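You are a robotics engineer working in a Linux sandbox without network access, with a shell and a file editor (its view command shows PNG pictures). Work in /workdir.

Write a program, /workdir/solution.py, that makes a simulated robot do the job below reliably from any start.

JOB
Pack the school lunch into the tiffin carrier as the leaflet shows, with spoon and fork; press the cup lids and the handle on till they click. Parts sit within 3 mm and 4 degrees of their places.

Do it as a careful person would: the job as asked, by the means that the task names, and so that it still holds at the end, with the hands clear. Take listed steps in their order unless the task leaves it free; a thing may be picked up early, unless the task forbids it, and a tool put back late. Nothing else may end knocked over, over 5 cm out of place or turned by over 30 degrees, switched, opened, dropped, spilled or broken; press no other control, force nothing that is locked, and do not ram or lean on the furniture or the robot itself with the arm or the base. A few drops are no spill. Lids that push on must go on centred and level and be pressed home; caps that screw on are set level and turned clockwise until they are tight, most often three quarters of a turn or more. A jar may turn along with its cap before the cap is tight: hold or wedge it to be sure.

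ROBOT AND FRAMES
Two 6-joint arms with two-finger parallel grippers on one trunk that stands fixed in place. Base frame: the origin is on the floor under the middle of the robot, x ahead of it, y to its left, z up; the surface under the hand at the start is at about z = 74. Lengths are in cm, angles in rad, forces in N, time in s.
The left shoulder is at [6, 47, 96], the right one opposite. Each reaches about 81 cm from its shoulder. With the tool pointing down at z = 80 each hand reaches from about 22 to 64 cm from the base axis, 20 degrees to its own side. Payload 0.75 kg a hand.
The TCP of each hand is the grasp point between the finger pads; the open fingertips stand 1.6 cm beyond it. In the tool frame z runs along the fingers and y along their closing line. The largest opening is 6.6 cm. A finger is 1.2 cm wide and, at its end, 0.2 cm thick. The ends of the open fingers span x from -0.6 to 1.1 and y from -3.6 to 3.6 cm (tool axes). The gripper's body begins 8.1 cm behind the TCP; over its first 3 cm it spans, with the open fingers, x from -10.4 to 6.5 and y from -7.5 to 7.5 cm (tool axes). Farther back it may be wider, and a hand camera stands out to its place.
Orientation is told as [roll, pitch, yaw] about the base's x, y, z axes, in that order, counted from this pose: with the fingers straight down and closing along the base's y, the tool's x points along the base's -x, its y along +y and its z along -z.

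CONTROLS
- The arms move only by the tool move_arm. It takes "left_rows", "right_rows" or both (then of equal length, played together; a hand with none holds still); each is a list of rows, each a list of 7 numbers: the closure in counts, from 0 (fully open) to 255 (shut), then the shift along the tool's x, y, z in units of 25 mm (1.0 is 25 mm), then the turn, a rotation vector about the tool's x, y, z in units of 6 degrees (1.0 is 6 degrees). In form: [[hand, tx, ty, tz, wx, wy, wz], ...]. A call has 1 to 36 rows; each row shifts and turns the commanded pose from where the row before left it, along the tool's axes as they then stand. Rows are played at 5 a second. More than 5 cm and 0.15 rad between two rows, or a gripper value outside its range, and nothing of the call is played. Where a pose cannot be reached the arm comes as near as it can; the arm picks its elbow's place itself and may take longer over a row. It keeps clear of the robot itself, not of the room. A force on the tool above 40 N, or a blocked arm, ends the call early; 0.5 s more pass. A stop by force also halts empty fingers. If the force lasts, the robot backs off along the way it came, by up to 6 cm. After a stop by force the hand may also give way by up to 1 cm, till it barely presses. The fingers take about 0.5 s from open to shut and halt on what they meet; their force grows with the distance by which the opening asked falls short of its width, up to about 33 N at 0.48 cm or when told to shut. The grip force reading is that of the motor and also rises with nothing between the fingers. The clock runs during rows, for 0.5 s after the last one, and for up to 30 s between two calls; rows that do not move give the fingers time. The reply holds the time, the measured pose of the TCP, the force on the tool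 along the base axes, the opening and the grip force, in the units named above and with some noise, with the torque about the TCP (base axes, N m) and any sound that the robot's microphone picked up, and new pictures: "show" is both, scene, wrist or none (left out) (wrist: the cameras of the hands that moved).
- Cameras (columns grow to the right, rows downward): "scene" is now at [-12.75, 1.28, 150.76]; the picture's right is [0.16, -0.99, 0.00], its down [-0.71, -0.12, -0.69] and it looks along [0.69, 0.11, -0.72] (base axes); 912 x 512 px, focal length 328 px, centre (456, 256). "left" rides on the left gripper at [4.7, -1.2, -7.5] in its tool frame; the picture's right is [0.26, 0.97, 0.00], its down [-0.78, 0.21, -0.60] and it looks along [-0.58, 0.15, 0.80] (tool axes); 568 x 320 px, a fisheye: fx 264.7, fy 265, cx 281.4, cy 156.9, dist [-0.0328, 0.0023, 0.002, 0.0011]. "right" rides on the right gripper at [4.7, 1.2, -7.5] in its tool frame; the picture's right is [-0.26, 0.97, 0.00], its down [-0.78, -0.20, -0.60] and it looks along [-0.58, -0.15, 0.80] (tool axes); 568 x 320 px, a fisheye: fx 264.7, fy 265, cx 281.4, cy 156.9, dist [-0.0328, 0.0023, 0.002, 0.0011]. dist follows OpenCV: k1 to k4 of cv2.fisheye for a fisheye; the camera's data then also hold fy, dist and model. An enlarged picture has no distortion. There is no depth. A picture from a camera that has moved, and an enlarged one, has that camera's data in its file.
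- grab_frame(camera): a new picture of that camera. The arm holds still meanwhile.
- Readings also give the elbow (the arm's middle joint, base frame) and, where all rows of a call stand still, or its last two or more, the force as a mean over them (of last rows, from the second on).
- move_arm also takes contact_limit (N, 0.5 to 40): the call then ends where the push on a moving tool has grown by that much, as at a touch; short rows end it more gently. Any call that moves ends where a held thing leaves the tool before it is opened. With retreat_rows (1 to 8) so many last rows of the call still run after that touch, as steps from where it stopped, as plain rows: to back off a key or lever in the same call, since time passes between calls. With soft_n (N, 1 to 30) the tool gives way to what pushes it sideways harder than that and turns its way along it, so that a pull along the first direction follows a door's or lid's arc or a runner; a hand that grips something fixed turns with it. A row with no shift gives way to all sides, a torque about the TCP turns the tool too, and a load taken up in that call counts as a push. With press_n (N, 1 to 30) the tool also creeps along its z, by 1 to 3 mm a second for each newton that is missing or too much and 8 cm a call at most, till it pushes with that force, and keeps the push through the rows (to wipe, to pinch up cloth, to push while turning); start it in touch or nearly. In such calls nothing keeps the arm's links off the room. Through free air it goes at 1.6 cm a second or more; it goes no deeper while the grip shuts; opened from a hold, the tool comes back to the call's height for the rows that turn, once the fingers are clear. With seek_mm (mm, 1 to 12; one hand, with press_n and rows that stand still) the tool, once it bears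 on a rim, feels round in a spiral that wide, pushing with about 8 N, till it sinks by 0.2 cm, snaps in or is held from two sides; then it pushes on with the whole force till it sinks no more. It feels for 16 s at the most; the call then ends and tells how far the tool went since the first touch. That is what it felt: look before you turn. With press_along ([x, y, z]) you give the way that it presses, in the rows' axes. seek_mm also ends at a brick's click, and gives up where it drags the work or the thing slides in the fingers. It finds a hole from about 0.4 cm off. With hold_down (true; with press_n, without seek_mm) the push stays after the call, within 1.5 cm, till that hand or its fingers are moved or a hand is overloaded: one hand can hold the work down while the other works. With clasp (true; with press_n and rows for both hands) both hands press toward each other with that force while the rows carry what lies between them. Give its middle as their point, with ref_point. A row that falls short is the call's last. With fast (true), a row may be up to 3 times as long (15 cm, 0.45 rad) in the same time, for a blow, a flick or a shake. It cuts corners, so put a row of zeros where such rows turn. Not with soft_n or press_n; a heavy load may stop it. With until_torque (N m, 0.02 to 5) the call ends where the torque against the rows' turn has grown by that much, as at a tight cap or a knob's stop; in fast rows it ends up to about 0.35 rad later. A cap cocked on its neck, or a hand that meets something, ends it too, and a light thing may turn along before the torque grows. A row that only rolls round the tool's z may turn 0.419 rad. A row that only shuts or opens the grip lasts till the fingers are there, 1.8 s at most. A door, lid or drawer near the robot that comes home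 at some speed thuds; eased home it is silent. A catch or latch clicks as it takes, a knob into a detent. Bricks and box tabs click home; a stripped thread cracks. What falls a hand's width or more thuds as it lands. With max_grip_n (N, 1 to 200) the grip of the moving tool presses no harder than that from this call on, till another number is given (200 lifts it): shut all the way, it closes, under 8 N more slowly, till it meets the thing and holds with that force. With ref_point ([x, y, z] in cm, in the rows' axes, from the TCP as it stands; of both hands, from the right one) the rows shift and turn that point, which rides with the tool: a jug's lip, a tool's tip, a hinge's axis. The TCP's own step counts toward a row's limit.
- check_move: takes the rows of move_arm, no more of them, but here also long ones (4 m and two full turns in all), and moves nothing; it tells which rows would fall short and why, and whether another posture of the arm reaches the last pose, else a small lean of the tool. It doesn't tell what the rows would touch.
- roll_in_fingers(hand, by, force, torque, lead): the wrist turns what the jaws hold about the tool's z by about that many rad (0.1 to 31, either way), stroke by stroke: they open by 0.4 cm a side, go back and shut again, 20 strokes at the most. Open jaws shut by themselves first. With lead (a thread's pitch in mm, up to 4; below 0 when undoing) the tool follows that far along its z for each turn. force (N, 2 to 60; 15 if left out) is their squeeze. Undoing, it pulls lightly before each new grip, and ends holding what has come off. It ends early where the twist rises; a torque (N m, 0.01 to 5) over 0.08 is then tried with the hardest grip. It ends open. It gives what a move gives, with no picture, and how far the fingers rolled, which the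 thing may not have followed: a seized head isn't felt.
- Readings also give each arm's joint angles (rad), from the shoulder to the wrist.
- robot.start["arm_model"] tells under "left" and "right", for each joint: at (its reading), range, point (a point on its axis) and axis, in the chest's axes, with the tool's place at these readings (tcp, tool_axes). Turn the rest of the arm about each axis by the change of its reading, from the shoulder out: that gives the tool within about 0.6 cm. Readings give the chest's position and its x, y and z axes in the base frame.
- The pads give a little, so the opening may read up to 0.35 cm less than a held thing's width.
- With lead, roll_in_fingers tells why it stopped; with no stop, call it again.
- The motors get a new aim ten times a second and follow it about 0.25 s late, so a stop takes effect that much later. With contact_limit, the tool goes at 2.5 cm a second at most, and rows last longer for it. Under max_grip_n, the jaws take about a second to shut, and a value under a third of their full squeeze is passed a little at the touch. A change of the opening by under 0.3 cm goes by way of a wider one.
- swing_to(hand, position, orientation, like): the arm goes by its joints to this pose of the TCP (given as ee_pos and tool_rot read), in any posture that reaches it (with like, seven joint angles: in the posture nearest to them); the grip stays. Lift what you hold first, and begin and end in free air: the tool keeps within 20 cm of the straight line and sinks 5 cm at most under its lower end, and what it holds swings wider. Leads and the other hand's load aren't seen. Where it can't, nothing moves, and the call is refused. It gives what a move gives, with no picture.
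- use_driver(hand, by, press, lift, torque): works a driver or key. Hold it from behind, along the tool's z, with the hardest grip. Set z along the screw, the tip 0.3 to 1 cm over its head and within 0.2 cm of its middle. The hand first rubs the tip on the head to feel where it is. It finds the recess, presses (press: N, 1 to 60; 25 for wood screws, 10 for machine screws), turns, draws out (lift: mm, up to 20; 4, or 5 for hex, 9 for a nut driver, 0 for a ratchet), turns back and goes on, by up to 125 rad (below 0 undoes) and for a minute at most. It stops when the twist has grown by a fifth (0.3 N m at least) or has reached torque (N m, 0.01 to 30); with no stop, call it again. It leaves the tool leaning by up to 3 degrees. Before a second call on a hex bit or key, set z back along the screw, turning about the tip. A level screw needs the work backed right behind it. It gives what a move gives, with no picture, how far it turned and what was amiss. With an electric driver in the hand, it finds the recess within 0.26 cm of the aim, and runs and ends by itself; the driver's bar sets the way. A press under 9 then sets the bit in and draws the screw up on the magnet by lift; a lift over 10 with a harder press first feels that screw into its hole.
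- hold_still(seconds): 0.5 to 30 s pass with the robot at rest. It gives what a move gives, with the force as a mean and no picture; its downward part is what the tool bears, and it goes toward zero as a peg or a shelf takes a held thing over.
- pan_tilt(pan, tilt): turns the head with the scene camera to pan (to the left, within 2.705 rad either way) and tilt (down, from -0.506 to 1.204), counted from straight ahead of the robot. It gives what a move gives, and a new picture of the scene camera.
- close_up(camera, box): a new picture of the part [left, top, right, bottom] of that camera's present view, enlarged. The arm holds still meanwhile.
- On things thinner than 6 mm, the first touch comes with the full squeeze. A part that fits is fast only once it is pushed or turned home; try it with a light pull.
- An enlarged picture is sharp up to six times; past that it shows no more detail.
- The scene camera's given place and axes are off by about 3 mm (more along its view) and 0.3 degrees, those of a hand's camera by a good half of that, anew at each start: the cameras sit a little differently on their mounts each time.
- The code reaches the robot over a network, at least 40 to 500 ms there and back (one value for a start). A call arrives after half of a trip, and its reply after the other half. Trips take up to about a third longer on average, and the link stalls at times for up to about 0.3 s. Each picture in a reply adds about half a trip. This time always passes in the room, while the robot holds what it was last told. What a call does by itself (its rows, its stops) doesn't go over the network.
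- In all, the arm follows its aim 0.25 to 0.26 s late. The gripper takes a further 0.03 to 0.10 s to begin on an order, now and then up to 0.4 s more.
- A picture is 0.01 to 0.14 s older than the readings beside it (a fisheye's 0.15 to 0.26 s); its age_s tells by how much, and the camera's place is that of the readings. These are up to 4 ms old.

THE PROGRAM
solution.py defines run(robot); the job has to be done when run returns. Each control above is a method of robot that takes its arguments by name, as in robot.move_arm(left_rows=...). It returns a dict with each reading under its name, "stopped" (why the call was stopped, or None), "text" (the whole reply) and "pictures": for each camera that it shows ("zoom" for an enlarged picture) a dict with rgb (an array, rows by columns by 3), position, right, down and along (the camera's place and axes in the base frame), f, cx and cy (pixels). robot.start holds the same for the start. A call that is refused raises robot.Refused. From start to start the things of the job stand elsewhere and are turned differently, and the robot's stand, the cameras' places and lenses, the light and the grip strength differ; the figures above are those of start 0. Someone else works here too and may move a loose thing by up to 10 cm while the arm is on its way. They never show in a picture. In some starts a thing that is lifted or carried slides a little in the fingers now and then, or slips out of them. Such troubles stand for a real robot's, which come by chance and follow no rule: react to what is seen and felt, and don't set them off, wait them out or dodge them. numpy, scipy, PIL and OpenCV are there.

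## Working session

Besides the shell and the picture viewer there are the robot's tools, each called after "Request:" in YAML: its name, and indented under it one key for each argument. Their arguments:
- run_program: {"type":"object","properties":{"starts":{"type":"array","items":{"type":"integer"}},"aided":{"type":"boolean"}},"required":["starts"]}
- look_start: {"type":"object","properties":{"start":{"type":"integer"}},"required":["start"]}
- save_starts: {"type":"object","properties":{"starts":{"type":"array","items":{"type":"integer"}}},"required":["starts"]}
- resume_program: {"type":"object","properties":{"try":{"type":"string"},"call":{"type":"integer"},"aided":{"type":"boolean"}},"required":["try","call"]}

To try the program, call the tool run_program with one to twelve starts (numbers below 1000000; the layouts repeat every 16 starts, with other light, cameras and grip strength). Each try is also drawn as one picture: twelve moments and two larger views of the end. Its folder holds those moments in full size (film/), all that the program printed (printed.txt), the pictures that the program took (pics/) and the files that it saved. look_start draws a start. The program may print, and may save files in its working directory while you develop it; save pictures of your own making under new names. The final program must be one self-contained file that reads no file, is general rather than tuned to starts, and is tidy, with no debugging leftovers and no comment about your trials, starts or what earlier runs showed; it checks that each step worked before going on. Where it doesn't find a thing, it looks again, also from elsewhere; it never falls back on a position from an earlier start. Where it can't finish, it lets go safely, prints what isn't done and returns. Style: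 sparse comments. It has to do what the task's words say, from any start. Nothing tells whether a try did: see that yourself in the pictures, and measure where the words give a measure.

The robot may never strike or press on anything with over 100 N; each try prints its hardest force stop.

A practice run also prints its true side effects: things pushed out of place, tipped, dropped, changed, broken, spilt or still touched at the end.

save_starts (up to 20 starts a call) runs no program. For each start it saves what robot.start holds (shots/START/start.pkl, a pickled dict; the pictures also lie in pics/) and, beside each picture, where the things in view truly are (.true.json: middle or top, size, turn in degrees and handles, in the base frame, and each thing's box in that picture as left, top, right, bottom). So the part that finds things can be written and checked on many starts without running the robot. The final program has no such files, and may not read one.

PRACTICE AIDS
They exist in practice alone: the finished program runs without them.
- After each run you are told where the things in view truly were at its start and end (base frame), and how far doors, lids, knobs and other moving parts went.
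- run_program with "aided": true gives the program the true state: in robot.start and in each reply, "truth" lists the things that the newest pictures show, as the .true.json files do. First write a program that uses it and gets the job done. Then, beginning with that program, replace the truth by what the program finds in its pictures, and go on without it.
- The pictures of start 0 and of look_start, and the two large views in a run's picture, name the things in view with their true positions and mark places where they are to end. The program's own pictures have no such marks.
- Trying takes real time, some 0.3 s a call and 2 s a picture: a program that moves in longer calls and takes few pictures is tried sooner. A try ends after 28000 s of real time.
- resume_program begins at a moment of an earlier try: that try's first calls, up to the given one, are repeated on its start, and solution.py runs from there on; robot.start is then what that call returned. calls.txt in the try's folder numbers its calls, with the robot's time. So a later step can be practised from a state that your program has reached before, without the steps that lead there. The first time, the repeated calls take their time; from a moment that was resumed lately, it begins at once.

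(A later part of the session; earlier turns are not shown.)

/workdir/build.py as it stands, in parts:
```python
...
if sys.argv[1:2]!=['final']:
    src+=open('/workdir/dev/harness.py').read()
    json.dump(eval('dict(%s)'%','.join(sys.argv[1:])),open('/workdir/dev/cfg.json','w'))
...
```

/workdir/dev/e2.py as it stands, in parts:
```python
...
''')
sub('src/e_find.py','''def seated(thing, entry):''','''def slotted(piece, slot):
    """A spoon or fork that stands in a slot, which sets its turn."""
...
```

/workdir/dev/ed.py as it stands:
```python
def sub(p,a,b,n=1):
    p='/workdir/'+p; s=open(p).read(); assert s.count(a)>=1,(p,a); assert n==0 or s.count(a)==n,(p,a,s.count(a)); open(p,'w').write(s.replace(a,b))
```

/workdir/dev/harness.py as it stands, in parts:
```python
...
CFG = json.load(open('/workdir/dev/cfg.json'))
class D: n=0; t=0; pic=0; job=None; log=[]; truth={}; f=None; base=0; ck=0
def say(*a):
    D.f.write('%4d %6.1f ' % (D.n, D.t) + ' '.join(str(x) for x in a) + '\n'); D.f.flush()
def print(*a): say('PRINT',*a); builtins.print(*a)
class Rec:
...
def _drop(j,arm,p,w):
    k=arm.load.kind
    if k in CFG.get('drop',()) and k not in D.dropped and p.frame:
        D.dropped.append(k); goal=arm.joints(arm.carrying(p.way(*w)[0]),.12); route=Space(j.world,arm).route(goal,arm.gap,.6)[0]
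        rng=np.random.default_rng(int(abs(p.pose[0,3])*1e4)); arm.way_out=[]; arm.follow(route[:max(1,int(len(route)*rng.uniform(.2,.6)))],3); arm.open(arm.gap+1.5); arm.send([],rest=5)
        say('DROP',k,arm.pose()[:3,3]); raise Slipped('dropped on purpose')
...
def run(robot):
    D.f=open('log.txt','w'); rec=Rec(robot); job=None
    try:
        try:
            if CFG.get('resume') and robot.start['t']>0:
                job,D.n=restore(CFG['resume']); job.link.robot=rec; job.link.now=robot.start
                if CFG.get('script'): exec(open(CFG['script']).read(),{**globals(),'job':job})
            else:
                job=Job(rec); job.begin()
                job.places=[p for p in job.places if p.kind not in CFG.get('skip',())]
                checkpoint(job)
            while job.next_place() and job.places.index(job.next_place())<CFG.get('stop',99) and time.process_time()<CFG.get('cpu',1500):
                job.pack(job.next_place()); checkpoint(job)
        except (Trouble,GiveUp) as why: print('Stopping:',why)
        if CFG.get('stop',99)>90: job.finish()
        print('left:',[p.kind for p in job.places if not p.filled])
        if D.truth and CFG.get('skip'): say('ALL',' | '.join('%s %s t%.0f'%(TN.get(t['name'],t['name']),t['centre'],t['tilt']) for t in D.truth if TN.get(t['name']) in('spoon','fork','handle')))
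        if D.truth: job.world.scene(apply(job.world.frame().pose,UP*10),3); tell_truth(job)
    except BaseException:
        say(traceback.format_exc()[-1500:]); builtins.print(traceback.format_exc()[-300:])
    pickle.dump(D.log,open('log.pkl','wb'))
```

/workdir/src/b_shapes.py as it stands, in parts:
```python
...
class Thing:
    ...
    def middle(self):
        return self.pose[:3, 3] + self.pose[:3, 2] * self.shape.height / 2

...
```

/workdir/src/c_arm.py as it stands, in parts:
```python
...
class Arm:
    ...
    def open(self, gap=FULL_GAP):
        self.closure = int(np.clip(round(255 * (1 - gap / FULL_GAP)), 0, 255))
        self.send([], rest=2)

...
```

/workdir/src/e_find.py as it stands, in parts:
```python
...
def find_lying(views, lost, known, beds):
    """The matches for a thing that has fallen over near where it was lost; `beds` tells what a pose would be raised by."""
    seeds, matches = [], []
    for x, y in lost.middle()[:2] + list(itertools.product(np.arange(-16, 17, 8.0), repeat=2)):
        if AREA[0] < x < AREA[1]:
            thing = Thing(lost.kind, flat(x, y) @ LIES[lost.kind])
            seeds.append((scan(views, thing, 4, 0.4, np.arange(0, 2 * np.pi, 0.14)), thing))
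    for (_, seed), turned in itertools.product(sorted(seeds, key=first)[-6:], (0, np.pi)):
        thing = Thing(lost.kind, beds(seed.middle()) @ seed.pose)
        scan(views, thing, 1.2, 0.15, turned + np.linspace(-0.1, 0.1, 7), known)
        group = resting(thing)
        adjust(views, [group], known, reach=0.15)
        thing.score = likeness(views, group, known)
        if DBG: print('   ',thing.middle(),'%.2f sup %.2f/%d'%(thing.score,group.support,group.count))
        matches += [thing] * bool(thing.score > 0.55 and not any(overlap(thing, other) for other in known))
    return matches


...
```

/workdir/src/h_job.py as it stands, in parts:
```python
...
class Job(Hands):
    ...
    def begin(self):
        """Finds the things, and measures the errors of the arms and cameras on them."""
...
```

View /workdir/pics/a.png

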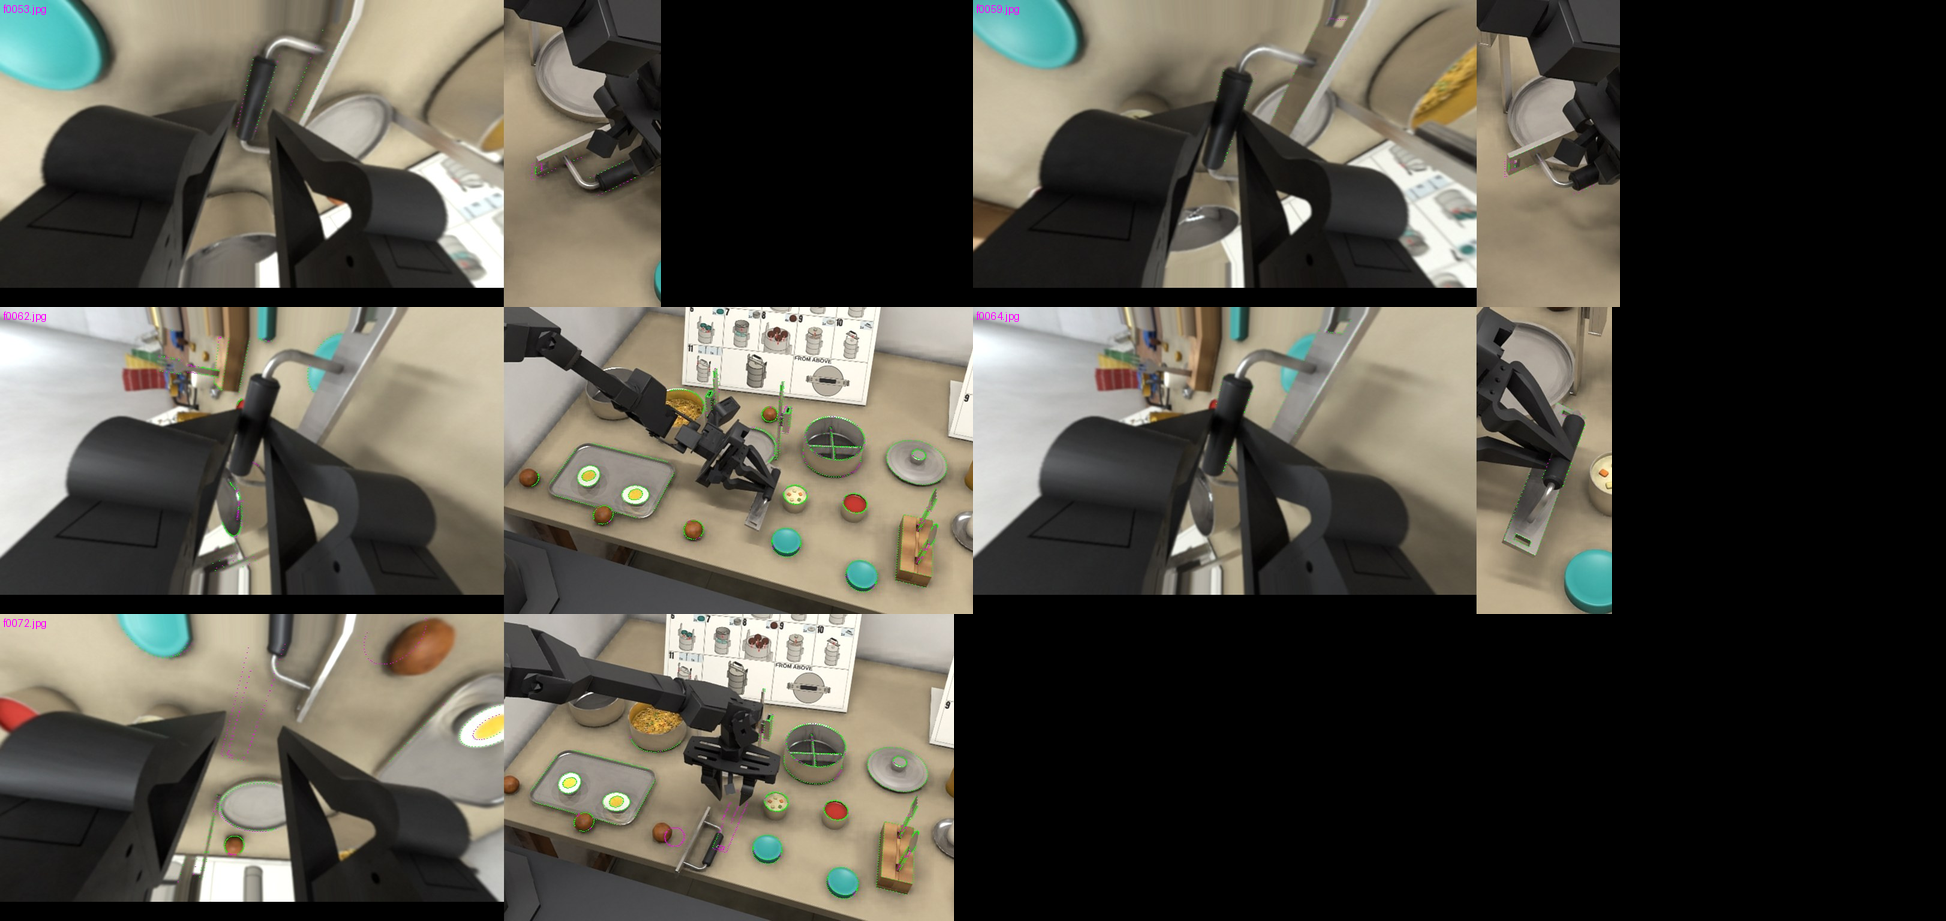

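```bash
cd /workdir; cat > /tmp/e1.py <<'E'
from ed import sub
sub('src/e_find.py','''        if DBG: print('   ',thing.middle(),'%.2f sup %.2f/%d'%(thing.score,group.support,group.count))
        matches += [thing] * bool(thing.score > 0.55 and not any''','''        matches += [thing] * bool(thing.score > 0.55 and group.count > 75 and not any''')
sub('dev/harness.py',"if k in CFG.get('drop',()) and","if k in CFG.get('drop',{}).get(D.lay,()) and")
sub('dev/harness.py',"job=Job(rec); job.begin()\n","job=Job(rec); job.begin()\n")
sub('dev/harness.py',"    D.f=open('log.txt','w'); rec=Rec(robot); job=None\n","    D.f=open('log.txt','w'); rec=Rec(robot); job=None; D.lay=os.getcwd().split('start')[-1]; say('cwd',os.getcwd())\n")
E
cd dev; PYTHONPATH=. python3 /tmp/e1.py; cd ..; cat build.py; grep -rn "getcwd\|cwd" runs/026_start17/log.txt | head -2; ls -la runs/026_start17 | head -8
```

```text
import glob,sys,json
src=''.join(open(f).read() for f in sorted(glob.glob('/workdir/src/*.py')))
if sys.argv[1:2]!=['final']:
    src+=open('/workdir/dev/harness.py').read()
    json.dump(eval('dict(%s)'%','.join(sys.argv[1:])),open('/workdir/dev/cfg.json','w'))
open('/workdir/solution.py','w').write(src); compile(src,'s','exec')
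total 3116
drwxr-xr-x  4 agent agent    4096 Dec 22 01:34 .
drwxr-xr-x 68 agent agent    4096 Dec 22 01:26 ..
-rw-r--r--  1 agent agent    1314 Jan  1  1970 calls.txt
-rw-r--r--  1 agent agent  171602 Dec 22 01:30 ck_27.pkl
-rw-r--r--  1 agent agent  172535 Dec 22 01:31 ck_43.pkl
-rw-r--r--  1 agent agent  172822 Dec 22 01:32 ck_57.pkl
-rw-r--r--  1 agent agent  173039 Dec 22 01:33 ck_62.pkl
```

```bash
cd /workdir; cat > /tmp/e1.py <<'E'
from ed import sub
sub('dev/harness.py',"D.lay=os.getcwd().split('start')[-1]; say('cwd',os.getcwd())","D.lay=str([t['centre'][0] for t in robot.start.get('truth',[]) if t['name']=='noodle tin'][:1])[1:-1]; say('lay',D.lay)")
E
cd dev; PYTHONPATH=. python3 /tmp/e1.py; cd ..; python3 build.py cpu=4000 "drop={'57.8':['handle'],'60.4':['handle','fork'],'57.1':['spoon','fork'],'58.4':['spoon','fork']}"
```

```text
(no output)
```

Request:
run_program:
  starts: [33,34,35,38,40,45]
  aided: true

```text
start 33: the program ran to its end; ended at 1222 s after 637 calls; force stops 0; side effects: none; picture: runs/027_start33/film.png
truly, at the start (base frame, cm): tiffin carrier frame middle [52.9, 22.5, 83.8], turned -90.0 degrees; noodle tin middle [57.8, 38.8, 76.8], turned 85.0 degrees; plain tin middle [58.9, 55.3, 76.8], turned 63.0 degrees; divided tin middle [57.9, 5.5, 76.8], turned 110.0 degrees; tiffin carrier lid middle [58.0, -11.4, 75.4], turned 94.0 degrees; boiled egg half middle [32.4, 29.3, 75.0], turned -40.0 degrees; boiled egg half middle [41.7, 30.6, 75.0], turned 130.0 degrees; sweet rice fritter middle [35.6, 60.1, 75.4], turned -78.0 degrees; sweet rice fritter middle [29.1, 46.6, 75.4], turned 128.0 degrees; sweet rice fritter middle [45.5, 59.2, 75.4], turned -29.0 degrees; sweet rice fritter middle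 [42.7, 23.8, 75.4], turned -112.0 degrees; stew cup middle [37.7, 4.9, 75.5], turned 55.0 degrees; sauce cup middle [40.6, 16.8, 75.5], turned 106.0 degrees; tiffin spoon middle [31.7, -7.3, 81.1], turned -99.0 degrees; tiffin fork middle [38.0, -8.4, 81.1], turned -99.0 degrees; carrier handle middle [62.5, 22.2, 76.4], turned 81.0 degrees
truly, at the end (base frame, cm): tiffin carrier frame middle [52.9, 22.5, 83.8], turned -90.0 degrees; noodle tin middle [53.0, 22.4, 77.2], turned -24.0 degrees; plain tin middle [53.0, 22.4, 82.2], turned -17.0 degrees; divided tin middle [53.0, 22.3, 87.2], turned 90.0 degrees; tiffin carrier lid middle [53.1, 22.3, 90.8], turned -146.0 degrees; tiffin spoon middle [31.7, -7.3, 81.1], turned -99.0 degrees; tiffin fork middle [38.0, -8.4, 81.1], turned -99.0 degrees; carrier handle middle [47.9, 8.7, 75.0], turned 101.0 degrees; fine-holed die middle [34.4, -33.9, 76.3], turned 90.0 degrees; threaded spindle middle [34.4, -50.0, 79.6], turned 90.0 degrees; wide-holed die middle [34.4, -42.1, 76.3], turned 90.0 degrees; star die middle [34.4, -25.7, 76.3], turned 90.0 degrees; wooden die board middle [34.4, -37.5, 75.8], turned -90.0 degrees; brass thumb nut middle [42.4, -31.5, 74.7], turned 90.0 degrees; rice dough roll middle [45.9, -22.0, 77.1], turned 90.0 degrees; three-legged press stand middle [53.8, -37.5, 78.7], turned -90.0 degrees
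Trying again: dropped on purpose.
Trying again: the handle is not between the fingers.
Trying again: the handle is not between the fingers.
Trying again: the handle is not between the fingers.
Trying again: the handle is not between the fingers.
Trying again: the handle is not between the fingers.
Trying again: the handle is not where it was.
Trying again: something has been moved.
Stopping: the handle is out of reach
left: ['handle', 'spoon', 'fork']

start 34: the program ran to its end; ended at 1387 s after 693 calls; force stops 0; side effects: none; picture: runs/027_start34/film.png
truly, at the start (base frame, cm): tiffin carrier frame middle [52.9, 22.5, 83.8], turned -90.0 degrees; noodle tin middle [55.1, 38.8, 76.8], turned 94.0 degrees; plain tin middle [57.8, 54.4, 76.8], turned 83.0 degrees; divided tin middle [56.4, 5.9, 76.8], turned 104.0 degrees; tiffin carrier lid middle [59.3, -10.5, 75.4], turned 102.0 degrees; boiled egg half middle [34.5, 38.4, 75.3], turned -90.0 degrees; boiled egg half middle [35.9, 48.8, 75.3], turned -148.0 degrees; sweet rice fritter middle [31.1, 25.8, 75.4], turned -62.0 degrees; sweet rice fritter middle [29.2, 42.3, 75.6], turned 97.0 degrees; sweet rice fritter middle [32.7, 60.1, 75.4], turned -64.0 degrees; sweet rice fritter middle [63.2, 20.8, 75.4], turned -119.0 degrees; stew cup middle [42.6, 10.3, 75.5], turned 68.0 degrees; sauce cup middle [43.8, -0.3, 75.5], turned 78.0 degrees; tiffin spoon middle [35.0, -11.8, 81.1], turned -88.0 degrees; tiffin fork middle [41.4, -11.6, 81.1], turned -88.0 degrees; carrier handle middle [41.7, 22.0, 76.4], turned -100.0 degrees
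truly, at the end (base frame, cm): tiffin carrier frame middle [54.7, 19.6, 83.8], turned -86.0 degrees; noodle tin middle [54.7, 19.5, 77.2], turned 49.0 degrees; plain tin middle [54.8, 19.5, 82.2], turned -1.0 degrees; divided tin middle [54.9, 19.6, 87.2], turned 4.0 degrees; tiffin carrier lid middle [54.9, 19.6, 90.8], turned 168.0 degrees; tiffin spoon middle [54.0, 27.4, 89.0], turned -86.0 degrees; tiffin fork middle [55.2, 12.1, 89.0], turned -86.0 degrees; carrier handle middle [54.7, 19.6, 94.7], turned 94.0 degrees; threaded spindle middle [34.4, -50.0, 79.6], turned 90.0 degrees; fine-holed die middle [34.4, -33.9, 76.3], turned 90.0 degrees; wide-holed die middle [34.4, -42.1, 76.3], turned 90.0 degrees; wooden die board middle [34.4, -37.5, 75.8], turned -90.0 degrees; star die middle [34.4, -25.7, 76.3], turned 90.0 degrees; brass thumb nut middle [42.4, -31.5, 74.7], turned 90.0 degrees; rice dough roll middle [45.9, -22.0, 77.1], turned 90.0 degrees; three-legged press stand middle [53.8, -37.5, 78.7], turned -90.0 degrees
Trying again: something has been moved.
Trying again: the left arm is held up by something.
Trying again: a straight move is out of reach.
left: []

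start 35: the program ran to its end; ended at 1463 s after 662 calls; force stops 0; side effects: none; picture: runs/027_start35/film.png
truly, at the start (base frame, cm): tiffin carrier frame middle [52.9, 22.5, 83.8], turned -90.0 degrees; noodle tin middle [59.4, 38.7, 76.8], turned 89.0 degrees; plain tin middle [56.0, 53.4, 76.8], turned 98.0 degrees; divided tin middle [59.1, 5.7, 76.8], turned 106.0 degrees; tiffin carrier lid middle [59.4, -10.9, 75.4], turned 88.0 degrees; boiled egg half middle [30.5, 30.1, 75.0], turned -145.0 degrees; boiled egg half middle [47.3, 34.9, 75.0], turned -93.0 degrees; sweet rice fritter middle [28.8, 44.6, 75.4], turned 18.0 degrees; sweet rice fritter middle [32.6, 38.1, 75.9], turned 105.0 degrees; sweet rice fritter middle [37.8, 48.5, 75.8], turned -54.0 degrees; sweet rice fritter middle [32.5, 60.0, 75.4], turned -30.0 degrees; stew cup middle [32.7, 2.2, 75.5], turned -165.0 degrees; sauce cup middle [44.4, 5.8, 75.5], turned 37.0 degrees; tiffin spoon middle [34.7, -8.1, 81.1], turned -89.0 degrees; tiffin fork middle [41.1, -8.0, 81.1], turned -89.0 degrees; carrier handle middle [40.6, 23.2, 76.4], turned 85.0 degrees
truly, at the end (base frame, cm): tiffin carrier frame middle [52.9, 22.5, 83.8], turned -90.0 degrees; noodle tin middle [53.0, 22.5, 77.2], turned 19.0 degrees; plain tin middle [52.9, 22.5, 82.2], turned 2.0 degrees; divided tin middle [53.0, 22.5, 87.2], turned 90.0 degrees; tiffin carrier lid middle [53.1, 22.6, 90.8], turned 178.0 degrees; sweet rice fritter middle [50.8, 20.4, 86.6], turned 133.0 degrees; tiffin spoon middle [53.0, 30.1, 89.0], turned -91.0 degrees; tiffin fork middle [52.7, 14.8, 89.0], turned -91.0 degrees; carrier handle middle [52.9, 22.5, 94.7], turned 90.0 degrees; teal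 cup lid middle [52.9, 19.7, 83.0], turned -109.0 degrees; fine-holed die middle [34.4, -33.9, 76.3], turned 90.0 degrees; threaded spindle middle [34.4, -50.0, 79.6], turned 90.0 degrees; wide-holed die middle [34.4, -42.1, 76.3], turned 90.0 degrees; star die middle [34.4, -25.7, 76.3], turned 90.0 degrees; wooden die board middle [34.4, -37.5, 75.8], turned -90.0 degrees; brass thumb nut middle [42.4, -31.5, 74.7], turned 90.0 degrees
left: []

start 38: the program ran to its end; ended at 1212 s after 576 calls; force stops 0; side effects: none; picture: runs/027_start38/film.png
truly, at the start (base frame, cm): tiffin carrier frame middle [53.6, 23.1, 83.8], turned -88.0 degrees; noodle tin middle [60.4, 39.5, 76.8], turned 90.0 degrees; plain tin middle [52.9, 53.4, 76.8], turned 91.0 degrees; divided tin middle [57.9, 5.5, 76.8], turned 110.0 degrees; tiffin carrier lid middle [52.4, -9.0, 75.4], turned 90.0 degrees; boiled egg half middle [41.1, 10.2, 75.0], turned 168.0 degrees; boiled egg half middle [37.2, 38.0, 75.3], turned -179.0 degrees; sweet rice fritter middle [32.0, 25.1, 75.4], turned -6.0 degrees; sweet rice fritter middle [38.7, 44.6, 75.8], turned 49.0 degrees; sweet rice fritter middle [32.6, 60.4, 75.4], turned -36.0 degrees; sweet rice fritter middle [39.0, 51.7, 75.8], turned -73.0 degrees; stew cup middle [45.9, 2.7, 75.5], turned 66.0 degrees; sauce cup middle [33.4, -16.2, 75.5], turned -153.0 degrees; tiffin spoon middle [34.2, -8.2, 81.1], turned -90.0 degrees; tiffin fork middle [40.6, -8.2, 81.1], turned -90.0 degrees; carrier handle middle [39.6, 23.1, 76.4], turned -84.0 degrees
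truly, at the end (base frame, cm): tiffin carrier frame middle [53.6, 23.1, 83.8], turned -88.0 degrees; noodle tin middle [53.6, 23.0, 77.2], turned 172.0 degrees; plain tin middle [53.7, 23.0, 82.2], turned 12.0 degrees; divided tin middle [53.7, 22.9, 87.2], turned 93.0 degrees; tiffin carrier lid middle [53.7, 22.9, 90.8], turned 132.0 degrees; tiffin spoon middle [53.3, 30.8, 89.0], turned -87.0 degrees; tiffin fork middle [47.4, -9.4, 74.1], turned -156.0 degrees; carrier handle middle [53.6, 23.1, 94.7], turned -88.0 degrees; fine-holed die middle [34.4, -33.9, 76.3], turned 90.0 degrees; threaded spindle middle [34.4, -50.0, 79.6], turned 90.0 degrees; wide-holed die middle [34.4, -42.1, 76.3], turned 90.0 degrees; star die middle [34.4, -25.7, 76.3], turned 90.0 degrees; wooden die board middle [34.4, -37.5, 75.8], turned -90.0 degrees; brass thumb nut middle [42.4, -31.5, 74.7], turned 90.0 degrees; rice dough roll middle [45.9, -22.0, 77.1], turned 90.0 degrees; three-legged press stand middle [53.9, -37.5, 78.7], turned -90.0 degrees
Trying again: something has been moved.
Trying again: dropped on purpose.
Trying again: dropped on purpose.
Stopping: the fork is out of reach
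left: ['fork']

start 40: the program ran to its end; ended at 1732 s after 1111 calls; force stops 0; side effects: none; picture: runs/027_start40/film.png
truly, at the start (base frame, cm): tiffin carrier frame middle [50.7, 22.1, 83.8], turned 6.0 degrees; noodle tin middle [57.1, 39.4, 76.8], turned 97.0 degrees; plain tin middle [56.1, 54.3, 76.8], turned 96.0 degrees; divided tin middle [61.2, 6.7, 76.8], turned 101.0 degrees; tiffin carrier lid middle [52.7, -9.2, 75.4], turned 89.0 degrees; boiled egg half middle [37.8, 27.0, 75.0], turned 108.0 degrees; boiled egg half middle [35.8, 36.7, 75.3], turned 130.0 degrees; sweet rice fritter middle [41.4, 60.2, 75.4], turned -141.0 degrees; sweet rice fritter middle [46.9, 38.8, 75.4], turned -102.0 degrees; sweet rice fritter middle [33.7, 45.7, 75.8], turned 143.0 degrees; sweet rice fritter middle [30.7, 28.9, 75.4], turned 103.0 degrees; stew cup middle [44.4, 8.5, 75.5], turned 98.0 degrees; sauce cup middle [34.5, -14.8, 75.5], turned 72.0 degrees; tiffin spoon middle [35.6, -8.0, 81.1], turned -91.0 degrees; tiffin fork middle [42.0, -8.1, 81.1], turned -91.0 degrees; carrier handle middle [33.5, 19.2, 76.4], turned -9.0 degrees
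truly, at the end (base frame, cm): tiffin carrier frame middle [50.7, 22.1, 83.8], turned 6.0 degrees; noodle tin middle [50.6, 22.1, 77.2], turned 97.0 degrees; plain tin middle [50.6, 22.0, 82.2], turned 62.0 degrees; divided tin middle [50.5, 22.0, 87.2], turned 95.0 degrees; tiffin carrier lid middle [50.5, 22.1, 90.8], turned 134.0 degrees; tiffin spoon middle [35.6, -8.0, 81.1], turned -91.0 degrees; tiffin fork middle [42.0, -8.1, 81.1], turned -91.0 degrees; carrier handle middle [37.9, 42.6, 75.4], turned -93.0 degrees; fine-holed die middle [34.4, -33.9, 76.3], turned 90.0 degrees; threaded spindle middle [34.4, -50.0, 79.6], turned 90.0 degrees; wide-holed die middle [34.4, -42.1, 76.3], turned 90.0 degrees; star die middle [34.4, -25.7, 76.3], turned 90.0 degrees; wooden die board middle [34.4, -37.5, 75.8], turned -90.0 degrees; brass thumb nut middle [42.4, -31.5, 74.7], turned 90.0 degrees; rice dough roll middle [45.9, -22.0, 77.1], turned 90.0 degrees; three-legged press stand middle [53.8, -37.5, 78.7], turned -90.0 degrees
Trying again: the cup lid has slid in the fingers.
Trying again: the cup lid has slid in the fingers.
Trying again: the left arm was stopped: stopped in row 8 (left hand): the held thing left the tool; the commanded pose is now the measured one.
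Trying again: something has been moved.
Trying again: the right arm was stopped: stopped in row 8 (right hand): the held thing left the tool; the commanded pose is now the measured one.
Trying again: the handle has not clicked.
Trying again: the handle has not clicked.
Trying again: the handle is not on its seat.
Trying again: the handle is not on its seat.
Trying again: the handle is not on its seat.
Trying again: the handle is not on its seat.
Trying again: the handle has not clicked.
Trying again: the handle has not clicked.
Trying again: the handle has not clicked.
Trying again: the handle is not on its seat.
Stopping: the handle does not get to its place
left: ['handle', 'spoon', 'fork']

start 45: the program ran to its end; ended at 1300 s after 563 calls; force stops 0; side effects: none; picture: runs/027_start45/film.png
truly, at the start (base frame, cm): tiffin carrier frame middle [52.2, 22.0, 83.8], turned 1.0 degrees; noodle tin middle [58.4, 37.2, 76.8], turned 110.0 degrees; plain tin middle [55.4, 54.1, 76.8], turned 93.0 degrees; divided tin middle [59.7, 6.3, 76.8], turned 115.0 degrees; tiffin carrier lid middle [59.8, -10.8, 75.4], turned 84.0 degrees; boiled egg half middle [36.6, 60.5, 75.0], turned 47.0 degrees; boiled egg half middle [39.0, 45.4, 75.3], turned -180.0 degrees; sweet rice fritter middle [29.2, 59.6, 75.4], turned -48.0 degrees; sweet rice fritter middle [28.7, 45.8, 75.4], turned 88.0 degrees; sweet rice fritter middle [32.8, 52.0, 75.8], turned -94.0 degrees; sweet rice fritter middle [34.1, 38.0, 75.8], turned -138.0 degrees; stew cup middle [29.4, 23.9, 75.5], turned 93.0 degrees; sauce cup middle [46.2, 11.2, 75.5], turned 88.0 degrees; tiffin spoon middle [35.7, -5.2, 81.1], turned -107.0 degrees; tiffin fork middle [41.8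, -7.2, 81.1], turned -107.0 degrees; carrier handle middle [36.5, 24.2, 76.4], turned -81.0 degrees
truly, at the end (base frame, cm): tiffin carrier frame middle [52.2, 22.0, 83.8], turned 1.0 degrees; noodle tin middle [52.3, 21.9, 77.2], turned 99.0 degrees; plain tin middle [52.4, 21.9, 82.2], turned 56.0 degrees; divided tin middle [52.4, 21.9, 87.2], turned -179.0 degrees; tiffin carrier lid middle [52.4, 22.0, 90.8], turned 135.0 degrees; tiffin spoon middle [38.8, -0.7, 74.2], turned -25.0 degrees; tiffin fork middle [41.6, -7.2, 81.1], turned -109.0 degrees; carrier handle middle [52.2, 22.0, 94.7], turned 1.0 degrees; fine-holed die middle [34.4, -33.9, 76.3], turned 90.0 degrees; threaded spindle middle [34.4, -50.0, 79.6], turned 90.0 degrees; wide-holed die middle [34.4, -42.1, 76.3], turned 90.0 degrees; star die middle [34.4, -25.7, 76.3], turned 90.0 degrees; wooden die board middle [34.4, -37.5, 75.8], turned -90.0 degrees; brass thumb nut middle [42.4, -31.5, 74.7], turned 90.0 degrees; rice dough roll middle [45.9, -22.0, 77.1], turned 90.0 degrees; three-legged press stand middle [53.8, -37.5, 78.7], turned -90.0 degrees
Trying again: the spoon is not where it was.
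Trying again: dropped on purpose.
Stopping: the spoon is out of reach
left: ['spoon', 'fork']
```

```bash
cd /workdir/runs; for d in 027_*; do echo == $d; grep -E "DROP|FIND.*True|PRINT|PLACED.*False|Error|lower False|left the tool" $d/log.txt | cut -c1-125 | grep -v "dropped on purpose\|PRINT.*left the tool"; done
```

```text
== 027_start33
 383  723.5 PLACED fritter False try 2
 555 1036.1 DROP handle [48.14  9.51 97.72]
 556 1036.1 FIND handle True [48.5   8.96 92.99] -> [46.3   8.48 74.  ]
 566 1051.1 PRINT Trying again: the handle is not between the fingers.
 580 1073.8 PRINT Trying again: the handle is not between the fingers.
 592 1094.8 PRINT Trying again: the handle is not between the fingers.
 604 1115.4 PRINT Trying again: the handle is not between the fingers.
 616 1136.2 PRINT Trying again: the handle is not between the fingers.
 626 1149.2 PRINT Trying again: the handle is not where it was.
 631 1174.2 FIND handle True [46.19  8.44 73.99] -> [46.16  8.38 74.  ]
 635 1185.5 FIND handle True [46.16  8.38 74.  ] -> [45.11  8.78 75.34]
 635 1185.5 PRINT Trying again: something has been moved.
 635 1185.5 PRINT Stopping: the handle is out of reach
 636 1221.4 PRINT left: ['handle', 'spoon', 'fork']
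== 027_start34
  31  123.8 FIND frame True [53.26 23.6  74.01] -> [55.24 20.21 74.07]
  31  123.8 PRINT Trying again: something has been moved.
 303  623.3 PRINT Trying again: the left arm is held up by something.
 501 1085.7 PRINT Trying again: a straight move is out of reach.
 692 1386.7 PRINT left: []
== 027_start35
 504 1195.6   lower False (0, 0)
 513 1208.9   lower False (0, 0)
 518 1216.2   lower False (0.15, 0)
 661 1461.8 PRINT left: []
== 027_start38
  59  173.5 FIND egg True [41.7   9.89 74.  ] -> [39.79  4.36 73.97]
  59  173.5 PRINT Trying again: something has been moved.
 485 1042.6 DROP handle [46.43 25.34 98.96]
 486 1042.6 FIND handle True [46.6  26.59 94.28] -> [46.59 26.79 74.  ]
 573 1190.2 DROP fork [44.93 -2.66 94.84]
 574 1190.2 FIND fork True [44.74 -2.73 82.35] -> [45.58 -3.85 74.12]
 574 1190.2 PRINT Stopping: the fork is out of reach
 575 1211.9 PRINT left: ['fork']
== 027_start40
 232  489.9 PRINT Trying again: the cup lid has slid in the fingers.
 262  540.8 PRINT Trying again: the cup lid has slid in the fingers.
 391  727.7 REPLY move_arm stopped in row 8 (left hand): the held thing left the tool; the commanded pose is now the measured
 395  730.8 FIND divided tin True [60.95  6.7  80.18] -> [60.69  5.84 74.  ]
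 554 1062.0 FIND lid True [52.62 -9.4  74.  ] -> [ 58.55 -11.19  74.02]
 554 1062.0 PRINT Trying again: something has been moved.
 567 1100.1 REPLY move_arm stopped in row 8 (right hand): the held thing left the tool; the commanded pose is now the measure
 572 1109.4 FIND lid True [ 58.52 -11.18  80.22] -> [ 58.5  -11.31  74.  ]
 654 1243.3   lower False (0, 0)
 662 1250.0   lower False (0, 0)
 673 1260.1   lower False (0.15, 0)
 681 1267.3   lower False (-0.15, 0)
 693 1278.3   lower False (0, 0.18)
 702 1286.5   lower False (0, -0.18)
 711 1294.7   lower False (0.17, 0.17)
 744 1330.4 PRINT Trying again: the handle has not clicked.
 790 1381.7 PRINT Trying again: the handle has not clicked.
 822 1415.0 PRINT Trying again: the handle is not on its seat.
 862 1457.3 PRINT Trying again: the handle is not on its seat.
 893 1490.4 PRINT Trying again: the handle is not on its seat.
 926 1526.2 PRINT Trying again: the handle is not on its seat.
 977 1583.4 PRINT Trying again: the handle has not clicked.
1025 1636.2 PRINT Trying again: the handle has not clicked.
1078 1694.7 PRINT Trying again: the handle has not clicked.
1109 1726.7 PRINT Trying again: the handle is not on its seat.
1109 1726.7 PRINT Stopping: the handle does not get to its place
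1110 1731.4 PRINT left: ['handle', 'spoon', 'fork']
== 027_start45
 537 1217.0 PRINT Trying again: the spoon is not where it was.
 542 1240.2 FIND spoon True [35.87 -5.01 74.61] -> [36.03 -5.16 74.61]
 560 1275.0 DROP spoon [41.02  2.88 94.3 ]
 561 1275.0 FIND spoon True [39.19  5.81 82.47] -> [32.91  2.08 74.12]
 561 1275.0 PRINT Stopping: the spoon is out of reach
 562 1298.7 PRINT left: ['spoon', 'fork']
```

```bash
cd /workdir; ls; ls runs | tail -12; wc -l src/*.py; grep -n "CHECKPOINT" runs/027_start40/log.txt | tail -12
```

```text
build.py
dev
mont.py
pics
runs
shots
solution.py
src
src_025
start0
026_start17
026_start18
026_start21
026_start22
026_start24
026_start29
027_start33
027_start34
027_start35
027_start38
027_start40
027_start45
    99 src/a_geom.py
   275 src/b_shapes.py
   274 src/c_arm.py
   281 src/d_vision.py
   220 src/e_find.py
   193 src/f_world.py
   320 src/g_plan.py
   567 src/h_job.py
  2229 total
586: 596 1157.8 CHECKPOINT 596 done 13 cpu 390 02:22 MB 495
615: 624 1199.0 CHECKPOINT 624 done 14 cpu 398 02:24 MB 495
719: 744 1330.4 CHECKPOINT 744 done 14 cpu 411 02:30 MB 495
762: 790 1381.7 CHECKPOINT 790 done 14 cpu 416 02:32 MB 495
795: 822 1415.0 CHECKPOINT 822 done 14 cpu 419 02:33 MB 495
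828: 862 1457.3 CHECKPOINT 862 done 14 cpu 423 02:35 MB 495
861: 893 1490.4 CHECKPOINT 893 done 14 cpu 427 02:36 MB 495
895: 926 1526.2 CHECKPOINT 926 done 14 cpu 430 02:37 MB 495
939: 977 1583.4 CHECKPOINT 977 done 14 cpu 436 02:40 MB 495
983:1025 1636.2 CHECKPOINT 1025 done 14 cpu 440 02:42 MB 495
1027:1078 1694.7 CHECKPOINT 1078 done 14 cpu 446 02:44 MB 495
1060:1109 1726.7 CHECKPOINT 1109 done 14 cpu 449 02:46 MB 495
```

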